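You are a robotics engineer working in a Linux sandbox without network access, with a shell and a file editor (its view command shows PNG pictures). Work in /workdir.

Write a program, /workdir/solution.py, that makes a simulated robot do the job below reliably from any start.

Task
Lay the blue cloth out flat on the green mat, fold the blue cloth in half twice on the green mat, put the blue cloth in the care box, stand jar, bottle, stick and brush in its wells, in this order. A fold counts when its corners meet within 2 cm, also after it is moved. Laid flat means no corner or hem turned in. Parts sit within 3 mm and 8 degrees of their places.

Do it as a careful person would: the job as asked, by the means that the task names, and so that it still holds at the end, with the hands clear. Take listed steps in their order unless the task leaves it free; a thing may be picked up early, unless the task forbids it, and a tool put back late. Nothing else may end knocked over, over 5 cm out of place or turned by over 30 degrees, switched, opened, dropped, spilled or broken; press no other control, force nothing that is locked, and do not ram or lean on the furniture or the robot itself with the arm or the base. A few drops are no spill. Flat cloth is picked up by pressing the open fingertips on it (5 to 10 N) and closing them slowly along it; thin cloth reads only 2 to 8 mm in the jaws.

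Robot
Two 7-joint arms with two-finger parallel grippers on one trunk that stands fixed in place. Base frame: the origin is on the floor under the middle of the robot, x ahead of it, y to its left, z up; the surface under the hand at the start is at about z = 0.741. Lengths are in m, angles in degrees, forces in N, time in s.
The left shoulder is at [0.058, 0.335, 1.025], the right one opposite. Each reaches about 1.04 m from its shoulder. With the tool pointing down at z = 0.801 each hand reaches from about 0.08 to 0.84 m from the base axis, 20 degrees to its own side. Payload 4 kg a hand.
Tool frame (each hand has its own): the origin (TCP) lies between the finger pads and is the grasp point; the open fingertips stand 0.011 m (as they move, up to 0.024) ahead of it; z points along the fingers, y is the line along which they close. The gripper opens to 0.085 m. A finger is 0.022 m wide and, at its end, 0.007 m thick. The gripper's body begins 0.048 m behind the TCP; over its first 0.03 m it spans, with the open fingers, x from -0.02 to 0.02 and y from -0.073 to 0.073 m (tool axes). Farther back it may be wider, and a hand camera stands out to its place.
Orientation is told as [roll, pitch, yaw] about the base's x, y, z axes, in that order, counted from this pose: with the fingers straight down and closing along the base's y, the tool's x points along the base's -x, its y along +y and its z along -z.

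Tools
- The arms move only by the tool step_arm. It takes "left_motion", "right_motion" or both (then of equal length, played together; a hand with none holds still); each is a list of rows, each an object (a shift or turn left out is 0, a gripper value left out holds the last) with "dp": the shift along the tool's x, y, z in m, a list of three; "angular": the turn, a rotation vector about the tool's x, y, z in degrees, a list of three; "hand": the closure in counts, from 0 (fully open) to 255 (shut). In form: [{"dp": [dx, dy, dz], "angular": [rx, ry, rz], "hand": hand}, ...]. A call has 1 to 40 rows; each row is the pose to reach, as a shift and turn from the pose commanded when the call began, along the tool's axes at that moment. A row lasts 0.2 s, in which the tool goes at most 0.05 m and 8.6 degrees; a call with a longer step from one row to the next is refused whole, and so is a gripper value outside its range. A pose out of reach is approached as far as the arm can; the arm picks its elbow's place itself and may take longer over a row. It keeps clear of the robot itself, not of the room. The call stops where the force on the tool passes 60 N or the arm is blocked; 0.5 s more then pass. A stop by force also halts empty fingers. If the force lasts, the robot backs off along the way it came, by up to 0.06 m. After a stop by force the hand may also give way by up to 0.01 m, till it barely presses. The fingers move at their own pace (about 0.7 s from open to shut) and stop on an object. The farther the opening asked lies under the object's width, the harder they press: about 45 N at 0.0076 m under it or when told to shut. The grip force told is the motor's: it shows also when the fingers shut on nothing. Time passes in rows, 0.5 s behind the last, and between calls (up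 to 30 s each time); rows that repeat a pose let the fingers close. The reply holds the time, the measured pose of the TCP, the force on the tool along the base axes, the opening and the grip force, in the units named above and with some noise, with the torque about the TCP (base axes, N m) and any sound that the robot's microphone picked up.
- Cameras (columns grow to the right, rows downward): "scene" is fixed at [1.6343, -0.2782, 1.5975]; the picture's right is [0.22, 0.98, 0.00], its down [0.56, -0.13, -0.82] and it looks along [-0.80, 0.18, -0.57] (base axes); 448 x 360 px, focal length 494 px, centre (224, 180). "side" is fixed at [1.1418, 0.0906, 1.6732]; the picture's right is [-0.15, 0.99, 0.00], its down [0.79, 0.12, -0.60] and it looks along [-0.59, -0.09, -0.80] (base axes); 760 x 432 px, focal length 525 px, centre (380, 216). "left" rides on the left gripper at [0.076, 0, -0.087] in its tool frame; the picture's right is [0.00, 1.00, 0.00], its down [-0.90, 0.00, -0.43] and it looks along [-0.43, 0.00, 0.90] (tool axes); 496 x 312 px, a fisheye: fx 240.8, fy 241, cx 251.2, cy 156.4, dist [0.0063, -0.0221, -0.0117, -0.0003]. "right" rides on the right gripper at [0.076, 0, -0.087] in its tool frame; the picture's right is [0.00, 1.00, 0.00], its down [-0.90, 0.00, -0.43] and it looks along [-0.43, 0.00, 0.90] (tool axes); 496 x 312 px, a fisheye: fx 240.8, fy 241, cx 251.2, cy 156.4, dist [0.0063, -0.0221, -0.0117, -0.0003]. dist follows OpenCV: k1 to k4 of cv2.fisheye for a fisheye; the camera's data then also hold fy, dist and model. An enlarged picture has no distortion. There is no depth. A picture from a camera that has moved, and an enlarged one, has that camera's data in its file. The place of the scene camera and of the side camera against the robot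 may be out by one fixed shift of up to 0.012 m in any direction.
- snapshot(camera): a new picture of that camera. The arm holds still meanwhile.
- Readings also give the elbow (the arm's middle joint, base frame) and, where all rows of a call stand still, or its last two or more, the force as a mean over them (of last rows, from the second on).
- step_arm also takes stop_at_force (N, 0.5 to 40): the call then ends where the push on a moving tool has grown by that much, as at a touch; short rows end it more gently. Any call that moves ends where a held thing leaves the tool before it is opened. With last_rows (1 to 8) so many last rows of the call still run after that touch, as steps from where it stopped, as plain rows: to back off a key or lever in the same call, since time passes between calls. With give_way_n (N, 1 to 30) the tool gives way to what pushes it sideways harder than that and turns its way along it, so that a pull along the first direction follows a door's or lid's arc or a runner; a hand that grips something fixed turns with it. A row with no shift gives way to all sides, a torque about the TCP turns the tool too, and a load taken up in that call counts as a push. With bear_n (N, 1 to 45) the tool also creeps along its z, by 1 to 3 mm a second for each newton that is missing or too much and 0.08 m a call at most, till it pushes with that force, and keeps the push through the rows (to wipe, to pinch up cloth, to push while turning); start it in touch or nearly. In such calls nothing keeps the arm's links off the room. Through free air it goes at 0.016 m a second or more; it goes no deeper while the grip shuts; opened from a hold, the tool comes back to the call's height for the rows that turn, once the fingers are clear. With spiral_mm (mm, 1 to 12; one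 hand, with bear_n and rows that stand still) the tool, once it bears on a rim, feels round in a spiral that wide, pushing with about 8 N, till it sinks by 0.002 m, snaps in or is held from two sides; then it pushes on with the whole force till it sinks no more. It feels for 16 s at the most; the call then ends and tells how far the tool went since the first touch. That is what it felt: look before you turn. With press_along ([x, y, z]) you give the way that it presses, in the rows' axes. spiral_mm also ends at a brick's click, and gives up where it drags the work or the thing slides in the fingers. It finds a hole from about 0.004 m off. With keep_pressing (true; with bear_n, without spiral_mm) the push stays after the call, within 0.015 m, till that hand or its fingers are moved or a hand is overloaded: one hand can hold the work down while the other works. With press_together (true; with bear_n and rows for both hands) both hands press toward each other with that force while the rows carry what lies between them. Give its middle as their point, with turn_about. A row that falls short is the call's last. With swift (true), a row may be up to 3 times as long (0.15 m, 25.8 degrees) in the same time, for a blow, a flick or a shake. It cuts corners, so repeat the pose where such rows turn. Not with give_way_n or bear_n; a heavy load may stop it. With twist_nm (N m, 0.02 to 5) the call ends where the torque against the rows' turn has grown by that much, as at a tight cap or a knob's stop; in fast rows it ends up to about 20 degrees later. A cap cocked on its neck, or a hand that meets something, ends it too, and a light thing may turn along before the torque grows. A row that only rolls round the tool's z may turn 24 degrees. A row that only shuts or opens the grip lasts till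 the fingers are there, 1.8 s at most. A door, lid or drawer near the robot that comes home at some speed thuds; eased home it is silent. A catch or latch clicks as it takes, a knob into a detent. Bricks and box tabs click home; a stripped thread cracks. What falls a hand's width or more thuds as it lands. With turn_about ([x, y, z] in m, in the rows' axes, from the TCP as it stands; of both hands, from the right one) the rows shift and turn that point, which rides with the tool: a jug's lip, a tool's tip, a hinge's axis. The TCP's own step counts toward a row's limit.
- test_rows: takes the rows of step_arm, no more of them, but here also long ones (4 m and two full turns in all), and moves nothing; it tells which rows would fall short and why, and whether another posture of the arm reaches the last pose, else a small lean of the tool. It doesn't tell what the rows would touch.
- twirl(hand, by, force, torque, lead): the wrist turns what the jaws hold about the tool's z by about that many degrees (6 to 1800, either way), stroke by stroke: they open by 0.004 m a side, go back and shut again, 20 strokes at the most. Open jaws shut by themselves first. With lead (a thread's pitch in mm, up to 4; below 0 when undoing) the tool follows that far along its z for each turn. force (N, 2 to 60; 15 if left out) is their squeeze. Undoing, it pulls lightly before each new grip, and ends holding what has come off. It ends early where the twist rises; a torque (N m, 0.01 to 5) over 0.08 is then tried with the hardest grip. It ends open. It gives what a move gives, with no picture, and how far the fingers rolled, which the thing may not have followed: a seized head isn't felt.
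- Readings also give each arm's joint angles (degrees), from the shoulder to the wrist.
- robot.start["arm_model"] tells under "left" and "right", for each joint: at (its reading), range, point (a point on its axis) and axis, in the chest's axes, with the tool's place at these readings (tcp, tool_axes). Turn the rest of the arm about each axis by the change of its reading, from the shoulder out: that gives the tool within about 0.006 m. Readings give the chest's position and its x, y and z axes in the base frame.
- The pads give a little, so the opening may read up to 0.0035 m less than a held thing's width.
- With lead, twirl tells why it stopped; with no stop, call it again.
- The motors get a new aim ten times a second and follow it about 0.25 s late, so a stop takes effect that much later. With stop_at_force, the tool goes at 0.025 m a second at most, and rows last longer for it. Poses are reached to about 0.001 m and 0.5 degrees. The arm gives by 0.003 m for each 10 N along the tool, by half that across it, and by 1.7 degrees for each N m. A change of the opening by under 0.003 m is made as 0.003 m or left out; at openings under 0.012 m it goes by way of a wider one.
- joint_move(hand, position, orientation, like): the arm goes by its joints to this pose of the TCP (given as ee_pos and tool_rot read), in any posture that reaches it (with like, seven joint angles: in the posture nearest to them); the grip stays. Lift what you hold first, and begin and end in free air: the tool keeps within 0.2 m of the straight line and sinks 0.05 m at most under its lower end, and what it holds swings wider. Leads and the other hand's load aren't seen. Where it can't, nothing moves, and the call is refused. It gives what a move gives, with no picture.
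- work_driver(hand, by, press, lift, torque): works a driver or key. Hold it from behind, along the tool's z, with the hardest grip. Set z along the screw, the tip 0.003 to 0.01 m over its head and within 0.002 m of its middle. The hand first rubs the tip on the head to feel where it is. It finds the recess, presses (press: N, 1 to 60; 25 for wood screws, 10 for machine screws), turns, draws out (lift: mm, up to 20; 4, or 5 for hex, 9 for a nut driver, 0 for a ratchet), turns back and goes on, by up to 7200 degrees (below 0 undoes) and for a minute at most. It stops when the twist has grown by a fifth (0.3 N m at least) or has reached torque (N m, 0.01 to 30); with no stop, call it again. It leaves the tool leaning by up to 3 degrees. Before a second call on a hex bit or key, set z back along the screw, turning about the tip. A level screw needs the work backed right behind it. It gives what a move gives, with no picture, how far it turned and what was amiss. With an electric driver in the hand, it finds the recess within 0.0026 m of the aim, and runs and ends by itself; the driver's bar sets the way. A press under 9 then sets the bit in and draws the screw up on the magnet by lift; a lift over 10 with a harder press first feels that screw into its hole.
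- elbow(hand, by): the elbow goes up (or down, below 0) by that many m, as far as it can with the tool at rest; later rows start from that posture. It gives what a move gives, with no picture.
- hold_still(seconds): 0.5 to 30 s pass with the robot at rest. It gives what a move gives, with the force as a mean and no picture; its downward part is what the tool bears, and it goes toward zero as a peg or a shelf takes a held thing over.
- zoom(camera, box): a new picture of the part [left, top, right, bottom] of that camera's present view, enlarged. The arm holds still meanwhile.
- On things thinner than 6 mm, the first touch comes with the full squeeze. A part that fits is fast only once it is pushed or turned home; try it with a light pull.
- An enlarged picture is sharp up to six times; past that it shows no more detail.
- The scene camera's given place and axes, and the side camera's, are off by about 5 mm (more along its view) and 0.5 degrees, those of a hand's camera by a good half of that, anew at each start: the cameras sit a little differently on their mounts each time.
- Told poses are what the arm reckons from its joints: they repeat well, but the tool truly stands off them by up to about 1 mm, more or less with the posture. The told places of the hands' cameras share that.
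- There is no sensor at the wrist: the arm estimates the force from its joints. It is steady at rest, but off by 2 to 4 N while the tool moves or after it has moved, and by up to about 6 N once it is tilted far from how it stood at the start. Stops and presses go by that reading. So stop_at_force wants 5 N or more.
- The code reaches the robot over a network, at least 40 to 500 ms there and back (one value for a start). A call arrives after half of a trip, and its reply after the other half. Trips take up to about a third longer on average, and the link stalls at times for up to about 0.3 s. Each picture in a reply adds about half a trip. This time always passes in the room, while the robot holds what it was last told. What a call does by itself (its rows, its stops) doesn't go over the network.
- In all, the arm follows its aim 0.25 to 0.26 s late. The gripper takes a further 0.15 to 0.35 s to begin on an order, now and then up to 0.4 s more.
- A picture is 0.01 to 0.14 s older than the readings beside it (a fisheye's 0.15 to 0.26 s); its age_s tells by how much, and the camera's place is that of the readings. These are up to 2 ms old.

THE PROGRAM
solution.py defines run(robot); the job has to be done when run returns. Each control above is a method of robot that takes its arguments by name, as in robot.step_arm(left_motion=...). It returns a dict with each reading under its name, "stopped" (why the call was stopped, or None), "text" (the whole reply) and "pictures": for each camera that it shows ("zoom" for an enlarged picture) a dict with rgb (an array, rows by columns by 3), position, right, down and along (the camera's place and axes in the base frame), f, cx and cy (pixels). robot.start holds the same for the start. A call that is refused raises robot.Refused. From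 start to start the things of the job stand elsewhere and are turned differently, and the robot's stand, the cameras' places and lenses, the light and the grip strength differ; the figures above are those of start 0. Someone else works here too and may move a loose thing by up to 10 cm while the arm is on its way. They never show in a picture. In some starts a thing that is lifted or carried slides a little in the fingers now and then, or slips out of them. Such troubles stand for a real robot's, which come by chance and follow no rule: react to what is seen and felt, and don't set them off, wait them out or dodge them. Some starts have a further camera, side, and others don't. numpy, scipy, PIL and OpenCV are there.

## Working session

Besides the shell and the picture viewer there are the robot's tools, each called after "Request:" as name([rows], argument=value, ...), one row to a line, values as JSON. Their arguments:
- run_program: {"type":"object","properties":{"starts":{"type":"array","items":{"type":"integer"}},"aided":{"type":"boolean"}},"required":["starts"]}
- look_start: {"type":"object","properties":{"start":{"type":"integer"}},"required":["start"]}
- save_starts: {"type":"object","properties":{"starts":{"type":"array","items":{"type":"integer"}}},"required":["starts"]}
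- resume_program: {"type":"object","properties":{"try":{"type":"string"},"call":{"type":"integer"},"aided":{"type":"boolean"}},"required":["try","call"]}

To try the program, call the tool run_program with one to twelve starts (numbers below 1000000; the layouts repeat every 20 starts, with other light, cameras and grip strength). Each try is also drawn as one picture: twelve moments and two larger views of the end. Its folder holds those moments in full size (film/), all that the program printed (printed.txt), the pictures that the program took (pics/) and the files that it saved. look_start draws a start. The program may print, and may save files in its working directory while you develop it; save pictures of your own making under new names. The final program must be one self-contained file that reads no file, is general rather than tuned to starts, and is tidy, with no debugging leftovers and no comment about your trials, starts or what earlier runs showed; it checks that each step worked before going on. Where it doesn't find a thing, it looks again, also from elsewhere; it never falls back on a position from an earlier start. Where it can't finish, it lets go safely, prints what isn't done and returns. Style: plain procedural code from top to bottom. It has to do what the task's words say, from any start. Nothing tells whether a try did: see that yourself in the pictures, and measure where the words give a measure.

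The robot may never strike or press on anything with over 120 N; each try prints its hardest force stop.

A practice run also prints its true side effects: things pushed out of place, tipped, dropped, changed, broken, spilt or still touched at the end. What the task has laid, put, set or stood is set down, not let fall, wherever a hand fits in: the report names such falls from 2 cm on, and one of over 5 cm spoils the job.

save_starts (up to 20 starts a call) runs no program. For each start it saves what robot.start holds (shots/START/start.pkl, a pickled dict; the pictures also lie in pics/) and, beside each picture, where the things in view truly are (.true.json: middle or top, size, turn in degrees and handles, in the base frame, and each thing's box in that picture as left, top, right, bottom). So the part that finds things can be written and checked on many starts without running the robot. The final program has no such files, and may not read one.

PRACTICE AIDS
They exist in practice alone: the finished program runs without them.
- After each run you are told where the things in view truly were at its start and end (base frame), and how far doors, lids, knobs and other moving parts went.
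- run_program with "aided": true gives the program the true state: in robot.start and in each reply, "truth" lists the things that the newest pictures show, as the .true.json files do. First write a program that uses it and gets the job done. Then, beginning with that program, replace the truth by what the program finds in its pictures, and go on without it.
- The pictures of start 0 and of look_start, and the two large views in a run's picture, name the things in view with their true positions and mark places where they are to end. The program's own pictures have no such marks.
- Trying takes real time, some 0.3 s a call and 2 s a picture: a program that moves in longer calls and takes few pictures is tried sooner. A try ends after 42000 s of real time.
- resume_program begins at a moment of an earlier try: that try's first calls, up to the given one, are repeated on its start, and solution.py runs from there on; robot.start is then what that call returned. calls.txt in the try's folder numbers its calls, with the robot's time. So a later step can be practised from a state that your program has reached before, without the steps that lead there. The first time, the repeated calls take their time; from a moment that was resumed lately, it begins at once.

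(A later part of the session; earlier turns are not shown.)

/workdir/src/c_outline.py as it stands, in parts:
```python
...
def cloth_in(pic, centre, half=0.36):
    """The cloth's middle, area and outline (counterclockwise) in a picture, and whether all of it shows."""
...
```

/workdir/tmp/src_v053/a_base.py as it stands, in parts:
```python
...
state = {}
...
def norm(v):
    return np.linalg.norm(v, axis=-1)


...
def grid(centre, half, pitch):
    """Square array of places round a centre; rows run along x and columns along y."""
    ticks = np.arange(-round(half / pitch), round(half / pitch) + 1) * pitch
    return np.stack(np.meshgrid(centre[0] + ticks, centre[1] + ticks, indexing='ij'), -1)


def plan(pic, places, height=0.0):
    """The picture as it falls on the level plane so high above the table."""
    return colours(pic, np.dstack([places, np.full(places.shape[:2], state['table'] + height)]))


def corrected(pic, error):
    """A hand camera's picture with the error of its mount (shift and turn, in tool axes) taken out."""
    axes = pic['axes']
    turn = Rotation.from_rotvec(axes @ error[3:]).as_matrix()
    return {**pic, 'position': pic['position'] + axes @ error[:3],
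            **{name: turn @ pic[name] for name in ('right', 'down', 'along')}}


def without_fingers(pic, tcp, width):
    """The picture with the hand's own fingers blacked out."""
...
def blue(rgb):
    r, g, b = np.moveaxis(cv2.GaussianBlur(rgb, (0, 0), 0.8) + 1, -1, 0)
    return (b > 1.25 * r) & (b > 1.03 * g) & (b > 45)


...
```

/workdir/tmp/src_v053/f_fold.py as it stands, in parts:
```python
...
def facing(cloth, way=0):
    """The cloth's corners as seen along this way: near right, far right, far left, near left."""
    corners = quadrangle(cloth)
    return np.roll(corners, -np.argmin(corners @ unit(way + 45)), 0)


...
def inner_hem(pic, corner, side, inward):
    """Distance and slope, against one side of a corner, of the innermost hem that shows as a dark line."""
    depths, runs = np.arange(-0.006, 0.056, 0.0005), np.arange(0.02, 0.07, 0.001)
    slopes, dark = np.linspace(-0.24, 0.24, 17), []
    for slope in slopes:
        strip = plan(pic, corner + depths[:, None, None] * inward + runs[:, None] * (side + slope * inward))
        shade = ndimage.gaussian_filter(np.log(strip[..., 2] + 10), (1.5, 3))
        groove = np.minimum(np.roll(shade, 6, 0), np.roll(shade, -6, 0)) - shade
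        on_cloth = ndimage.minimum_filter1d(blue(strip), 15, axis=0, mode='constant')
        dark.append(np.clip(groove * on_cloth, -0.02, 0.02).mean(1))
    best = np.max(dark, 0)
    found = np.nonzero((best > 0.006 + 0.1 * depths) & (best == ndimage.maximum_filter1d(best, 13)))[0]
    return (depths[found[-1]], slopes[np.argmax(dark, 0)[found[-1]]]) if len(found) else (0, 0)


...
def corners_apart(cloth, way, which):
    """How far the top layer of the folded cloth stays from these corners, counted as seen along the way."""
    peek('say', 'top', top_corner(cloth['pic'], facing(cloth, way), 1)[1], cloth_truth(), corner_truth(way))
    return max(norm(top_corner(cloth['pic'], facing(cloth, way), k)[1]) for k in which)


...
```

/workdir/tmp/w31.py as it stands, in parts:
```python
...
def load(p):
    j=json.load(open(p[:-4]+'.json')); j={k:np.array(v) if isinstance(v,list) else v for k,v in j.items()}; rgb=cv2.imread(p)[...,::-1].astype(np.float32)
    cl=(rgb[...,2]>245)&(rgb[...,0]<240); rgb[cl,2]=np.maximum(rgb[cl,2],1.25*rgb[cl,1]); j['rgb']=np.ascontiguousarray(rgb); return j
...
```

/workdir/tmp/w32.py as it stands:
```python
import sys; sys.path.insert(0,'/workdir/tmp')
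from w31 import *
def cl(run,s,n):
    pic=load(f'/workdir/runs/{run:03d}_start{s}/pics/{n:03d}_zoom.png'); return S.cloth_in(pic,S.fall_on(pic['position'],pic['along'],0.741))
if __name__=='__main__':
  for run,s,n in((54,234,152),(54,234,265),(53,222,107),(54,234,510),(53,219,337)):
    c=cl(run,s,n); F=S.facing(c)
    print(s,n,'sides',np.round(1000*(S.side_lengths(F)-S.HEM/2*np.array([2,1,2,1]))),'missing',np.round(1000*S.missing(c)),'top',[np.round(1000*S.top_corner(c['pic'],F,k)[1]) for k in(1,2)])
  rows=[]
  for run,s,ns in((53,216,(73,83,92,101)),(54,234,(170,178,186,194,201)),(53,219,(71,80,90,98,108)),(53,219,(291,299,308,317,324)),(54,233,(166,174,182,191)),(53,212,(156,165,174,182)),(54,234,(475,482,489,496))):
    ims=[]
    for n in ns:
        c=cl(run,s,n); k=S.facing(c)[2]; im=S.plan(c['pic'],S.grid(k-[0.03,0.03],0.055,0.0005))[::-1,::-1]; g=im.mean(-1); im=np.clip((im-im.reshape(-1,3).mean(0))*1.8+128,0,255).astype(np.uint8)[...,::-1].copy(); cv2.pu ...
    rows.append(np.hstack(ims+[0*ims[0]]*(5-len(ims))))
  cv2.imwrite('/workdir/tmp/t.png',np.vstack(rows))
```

View /workdir/tmp/t.png

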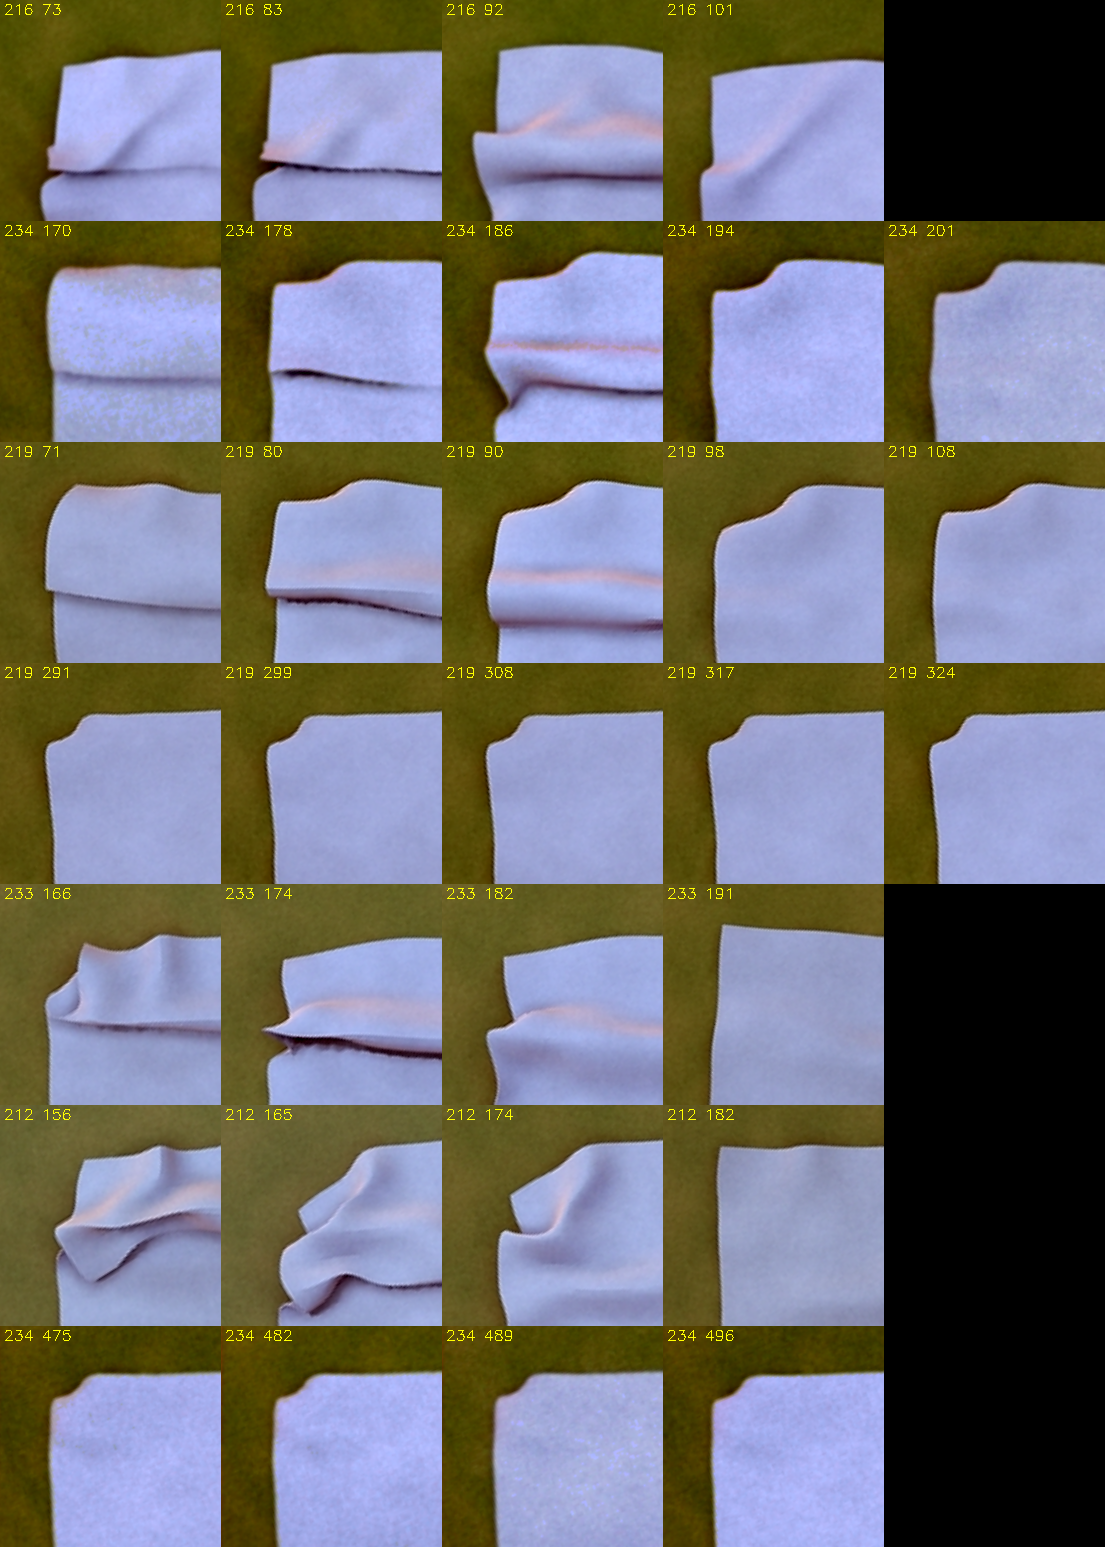

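```bash
cd /workdir; cat > tmp/w33.py <<'E'
# cache of doubled / quartered cloth pictures with truth from aided runs
import sys,glob,pickle,cv2,numpy as np
sys.path.insert(0,'/workdir/tmp')
from w31 import S
out=[]
for d in sorted(glob.glob('/workdir/runs/04[6-9]_start*')):
    try: L=pickle.load(open(d+'/log.pkl','rb'))
    except Exception: continue
    last=None
    for tag,p,T in L:
        if not(isinstance(p,dict) and 'look_after' in tag and p.get('cam') in S.HANDS and 'tcp' in p) or p.get('model'): continue
        st=p['state']; S.state.update(st); raw=cv2.imdecode(p['rgb'],1)
        rgb=(raw*st['balance'][p['cam']]).astype(np.float32); cl=(raw[...,2]>245)&(raw[...,0]<240); rgb[cl,2]=np.maximum(rgb[cl,2],1.25*rgb[cl,1])
        pic=S.without_fingers(S.corrected({**{k:v for k,v in p.items() if k!='state'},'rgb':rgb},p['mount']),p['tcp'],p['width'])
        c=S.cloth_in(pic,st['cloth']); t=next((t for t in T if t['name']=='blue cloth'),None)
        if not c or not c['whole'] or t is None: continue
        a=c['area']/S.HEM**2
        if 0.45<a<0.6 or 0.24<a<0.32:
            c.pop('depth'); c['pic']['rgb']=c['pic']['rgb'].astype(np.float16); out.append(dict(run=d[-12:],time=p['time'],cloth=c,C=np.array(t['own_corners']),table=st['table'],mat=st['mat'],clip=float(cl.mean())))
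pickle.dump(out,open('/workdir/tmp/folds.pkl','wb')); print(len(out),sum(o['cloth']['area']>0.04 for o in out))
E
python3 tmp/w33.py; python3 - <<'E'
import sys; sys.path.insert(0,'/workdir/tmp')
from w32 import *
ims=[]
for run,s,n in((54,234,152),(54,234,265),(53,222,107)):
    c=cl(run,s,n); F=S.facing(c); P=S.grid(F.mean(0),0.18,0.0007); v=S.plan(c['pic'],P)[::-1,::-1]; m=S.blue(v)
    ims.append(np.vstack([np.clip((np.log(v[...,k]+10)-np.median(np.log(v[...,k]+10)[m]))*900+128,0,255).astype(np.uint8)[120:400] for k in(2,1,0)]))
cv2.imwrite('/workdir/tmp/t.png',np.hstack(ims))
E
```

```text
107 60
```

View /workdir/tmp/t.png

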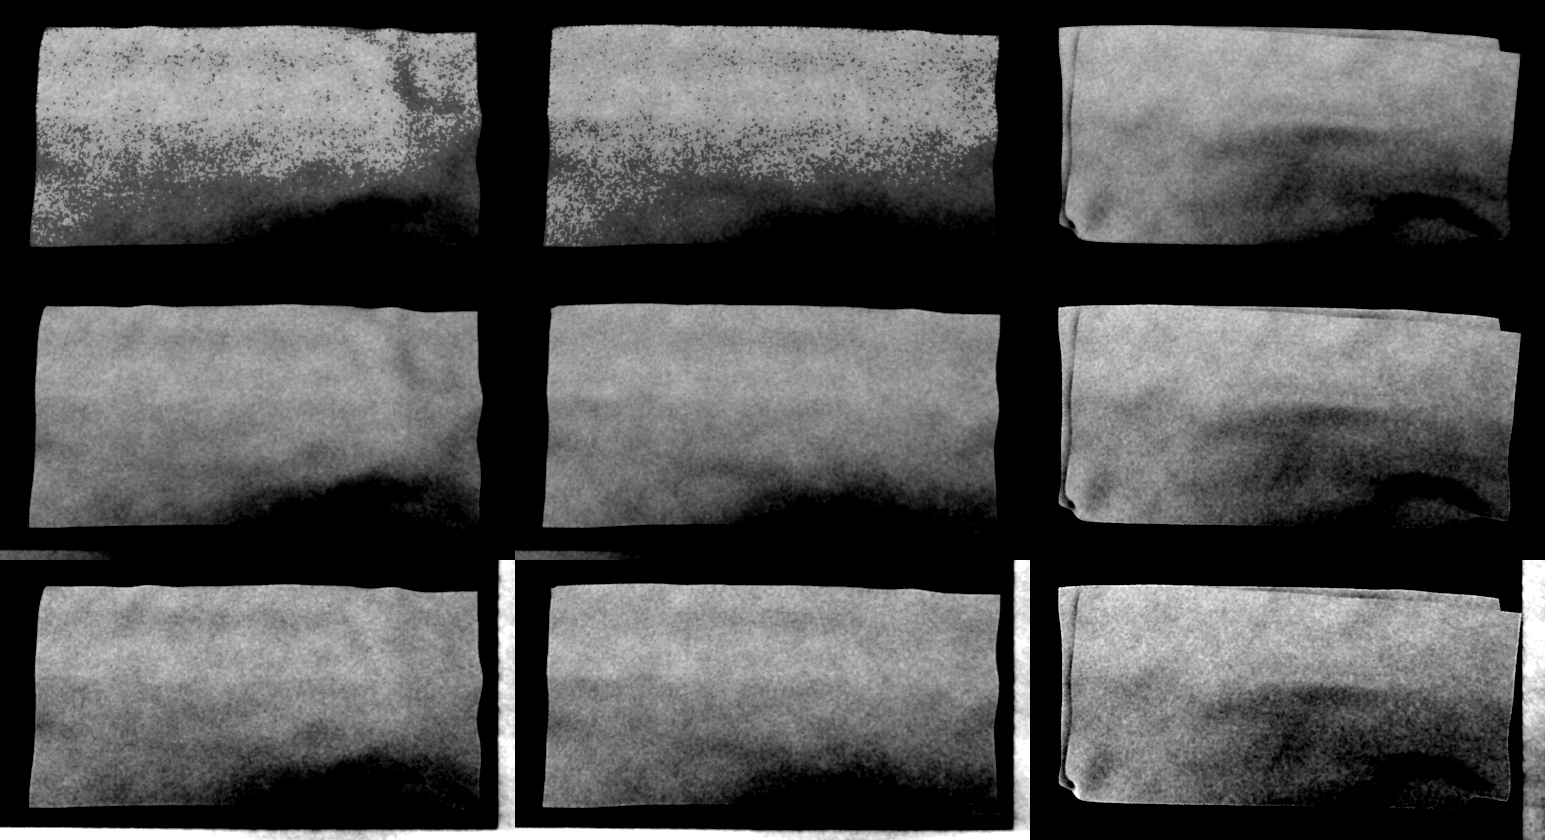

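```bash
cd /workdir; cat > tmp/w34.py <<'E'
import sys,pickle,numpy as np,inspect
sys.path.insert(0,'/workdir/tmp')
from w31 import S
D=pickle.load(open('/workdir/tmp/folds.pkl','rb'))
src=inspect.getsource(S.inner_hem)
V={'blue':"strip[..., 2] + 10",'green':"strip[..., 1] + 10",'rg':"strip[..., :2].sum(-1) + 20"}
R=[]
for o in D:
    S.state.update(table=o['table'],mat=o['mat']); c=o['cloth']; c['pic']['rgb']=c['pic']['rgb'].astype(np.float32); C=o['C']; G=np.linalg.norm(C[:,None]-C,axis=2)
    dbl=c['area']>0.04; true=np.sort(G,1)[:,1].max() if dbl else G.max(); inbox=c['middle'][1]<o['mat'][1]-0.25
    r=[]
    for k,v in V.items():
        exec(src.replace(V['blue'],v),S.__dict__)
        r.append(S.corners_apart(c,0,(1,2)) if dbl else S.corners_apart(c,90 if inbox else 45,[1]))
    R.append((dbl,inbox,true*1000,*(1000*np.array(r)),o['clip'],o['run'],o['time']))
for r in sorted(R): print(('D' if r[0] else 'B' if r[1] else 'Q'),' '.join(f'{x:.0f}' for x in r[2:6]),f'{r[6]:.2f}' if r[6]>0.02 else '',end=' | ')
E
python3 tmp/w34.py | fold -w 200
```

```text
Q 9 10 10 10  | Q 10 5 4 4  | Q 10 6 5 5  | Q 10 8 8 8  | Q 11 6 4 4  | Q 11 8 8 8  | Q 11 0 5 5  | Q 11 6 6 6  | Q 11 8 8 8  | Q 12 10 10 11  | Q 12 0 0 0  | Q 12 7 7 7  | Q 12 7 7 7  | Q 12 10 13 12
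  | Q 12 6 7 7  | Q 13 6 7 7  | Q 13 7 7 8  | Q 13 7 7 6  | Q 13 6 5 5  | Q 14 9 9 9  | Q 14 8 8 8  | Q 14 11 11 11  | Q 14 7 6 6  | Q 15 12 11 12  | Q 15 0 11 11  | Q 15 13 13 13  | Q 15 8 8 8  | Q 1
5 10 11 10  | Q 16 12 12 12  | Q 16 10 11 11  | Q 16 12 13 14  | Q 17 8 9 9  | Q 17 13 13 13  | Q 23 17 17 18  | Q 24 8 8 8  | Q 27 21 21 21  | Q 27 17 17 17  | B 9 8 8 10  | B 10 0 7 5  | B 11 0 5 3 
 | B 12 6 6 5  | B 13 6 6 4  | B 14 11 9 9  | B 15 9 9 8  | B 16 11 11 11  | B 16 0 5 6  | B 17 9 9 9  | D 2 0 0 0  | D 3 0 0 0  | D 3 0 0 0  | D 3 0 0 0  | D 3 0 0 0  | D 4 0 0 0  | D 4 0 0 0  | D 5 
0 0 0  | D 5 0 0 0  | D 5 0 0 0  | D 5 0 0 0  | D 5 0 0 0  | D 6 0 0 0  | D 6 0 0 0  | D 7 0 0 0  | D 7 0 0 0  | D 7 0 0 0  | D 7 0 0 0  | D 7 0 0 0  | D 8 0 0 0  | D 8 0 0 0  | D 8 0 0 0  | D 8 0 0 0
  | D 8 0 0 0  | D 8 0 0 0  | D 9 0 0 0  | D 9 0 0 0  | D 9 50 2 2  | D 9 0 0 0  | D 9 0 0 0  | D 9 0 0 0  | D 9 0 0 0  | D 9 0 0 0  | D 10 0 0 0  | D 10 0 0 0  | D 10 0 0 0  | D 10 6 0 0  | D 10 0 2 
2  | D 10 0 0 0  | D 10 0 0 0  | D 10 0 0 0  | D 10 1 1 0  | D 11 0 0 0  | D 11 2 2 2  | D 11 0 0 0  | D 11 0 0 0  | D 11 0 0 0  | D 11 0 0 0  | D 12 0 0 0  | D 12 0 0 0  | D 12 3 3 3  | D 12 9 10 10 
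 | D 13 9 7 9  | D 13 1 1 0  | D 14 1 1 1  | D 14 0 0 0  | D 15 3 3 3  | D 16 4 4 4  | D 16 0 0 0  | D 16 0 0 0  | 
```

```bash
cd /workdir; python3 - <<'E'
import sys; sys.path.insert(0,'/workdir/tmp')
from w32 import *
rows=[]
for run,s,ns in((53,219,(52,71,108,124,152,169,178,211)),(53,219,(223,238,248,273,291,324)),(54,234,(152,170,201,218,252,283,314,326)),(54,234,(341,363,380,413,429,460,475,496)),(53,215,(135,154,170,183,200,232,247,279)),(53,213,(253,270,277,285,300,335))):
    ims=[]
    for n in ns:
        c=cl(run,s,n); im=S.plan(c['pic'],S.grid(c['middle'],0.19,0.0016))[::-1,::-1]; m=S.blue(im); g=np.log(im[...,1]+10); im=np.where(m,np.clip((g-np.median(g[m]))*500+170,40,255),0).astype(np.uint8); im=cv2.cvtColor(im,8); cv2.putText(im,f'{s} {n}',(3,14),0,0.5,(0,255,255),1); ims.append(im)
    rows.append(np.hstack(ims+[0*ims[0]]*(8-len(ims))))
cv2.imwrite('/workdir/tmp/t.png',np.vstack(rows))
E
```

```text
(no output)
```

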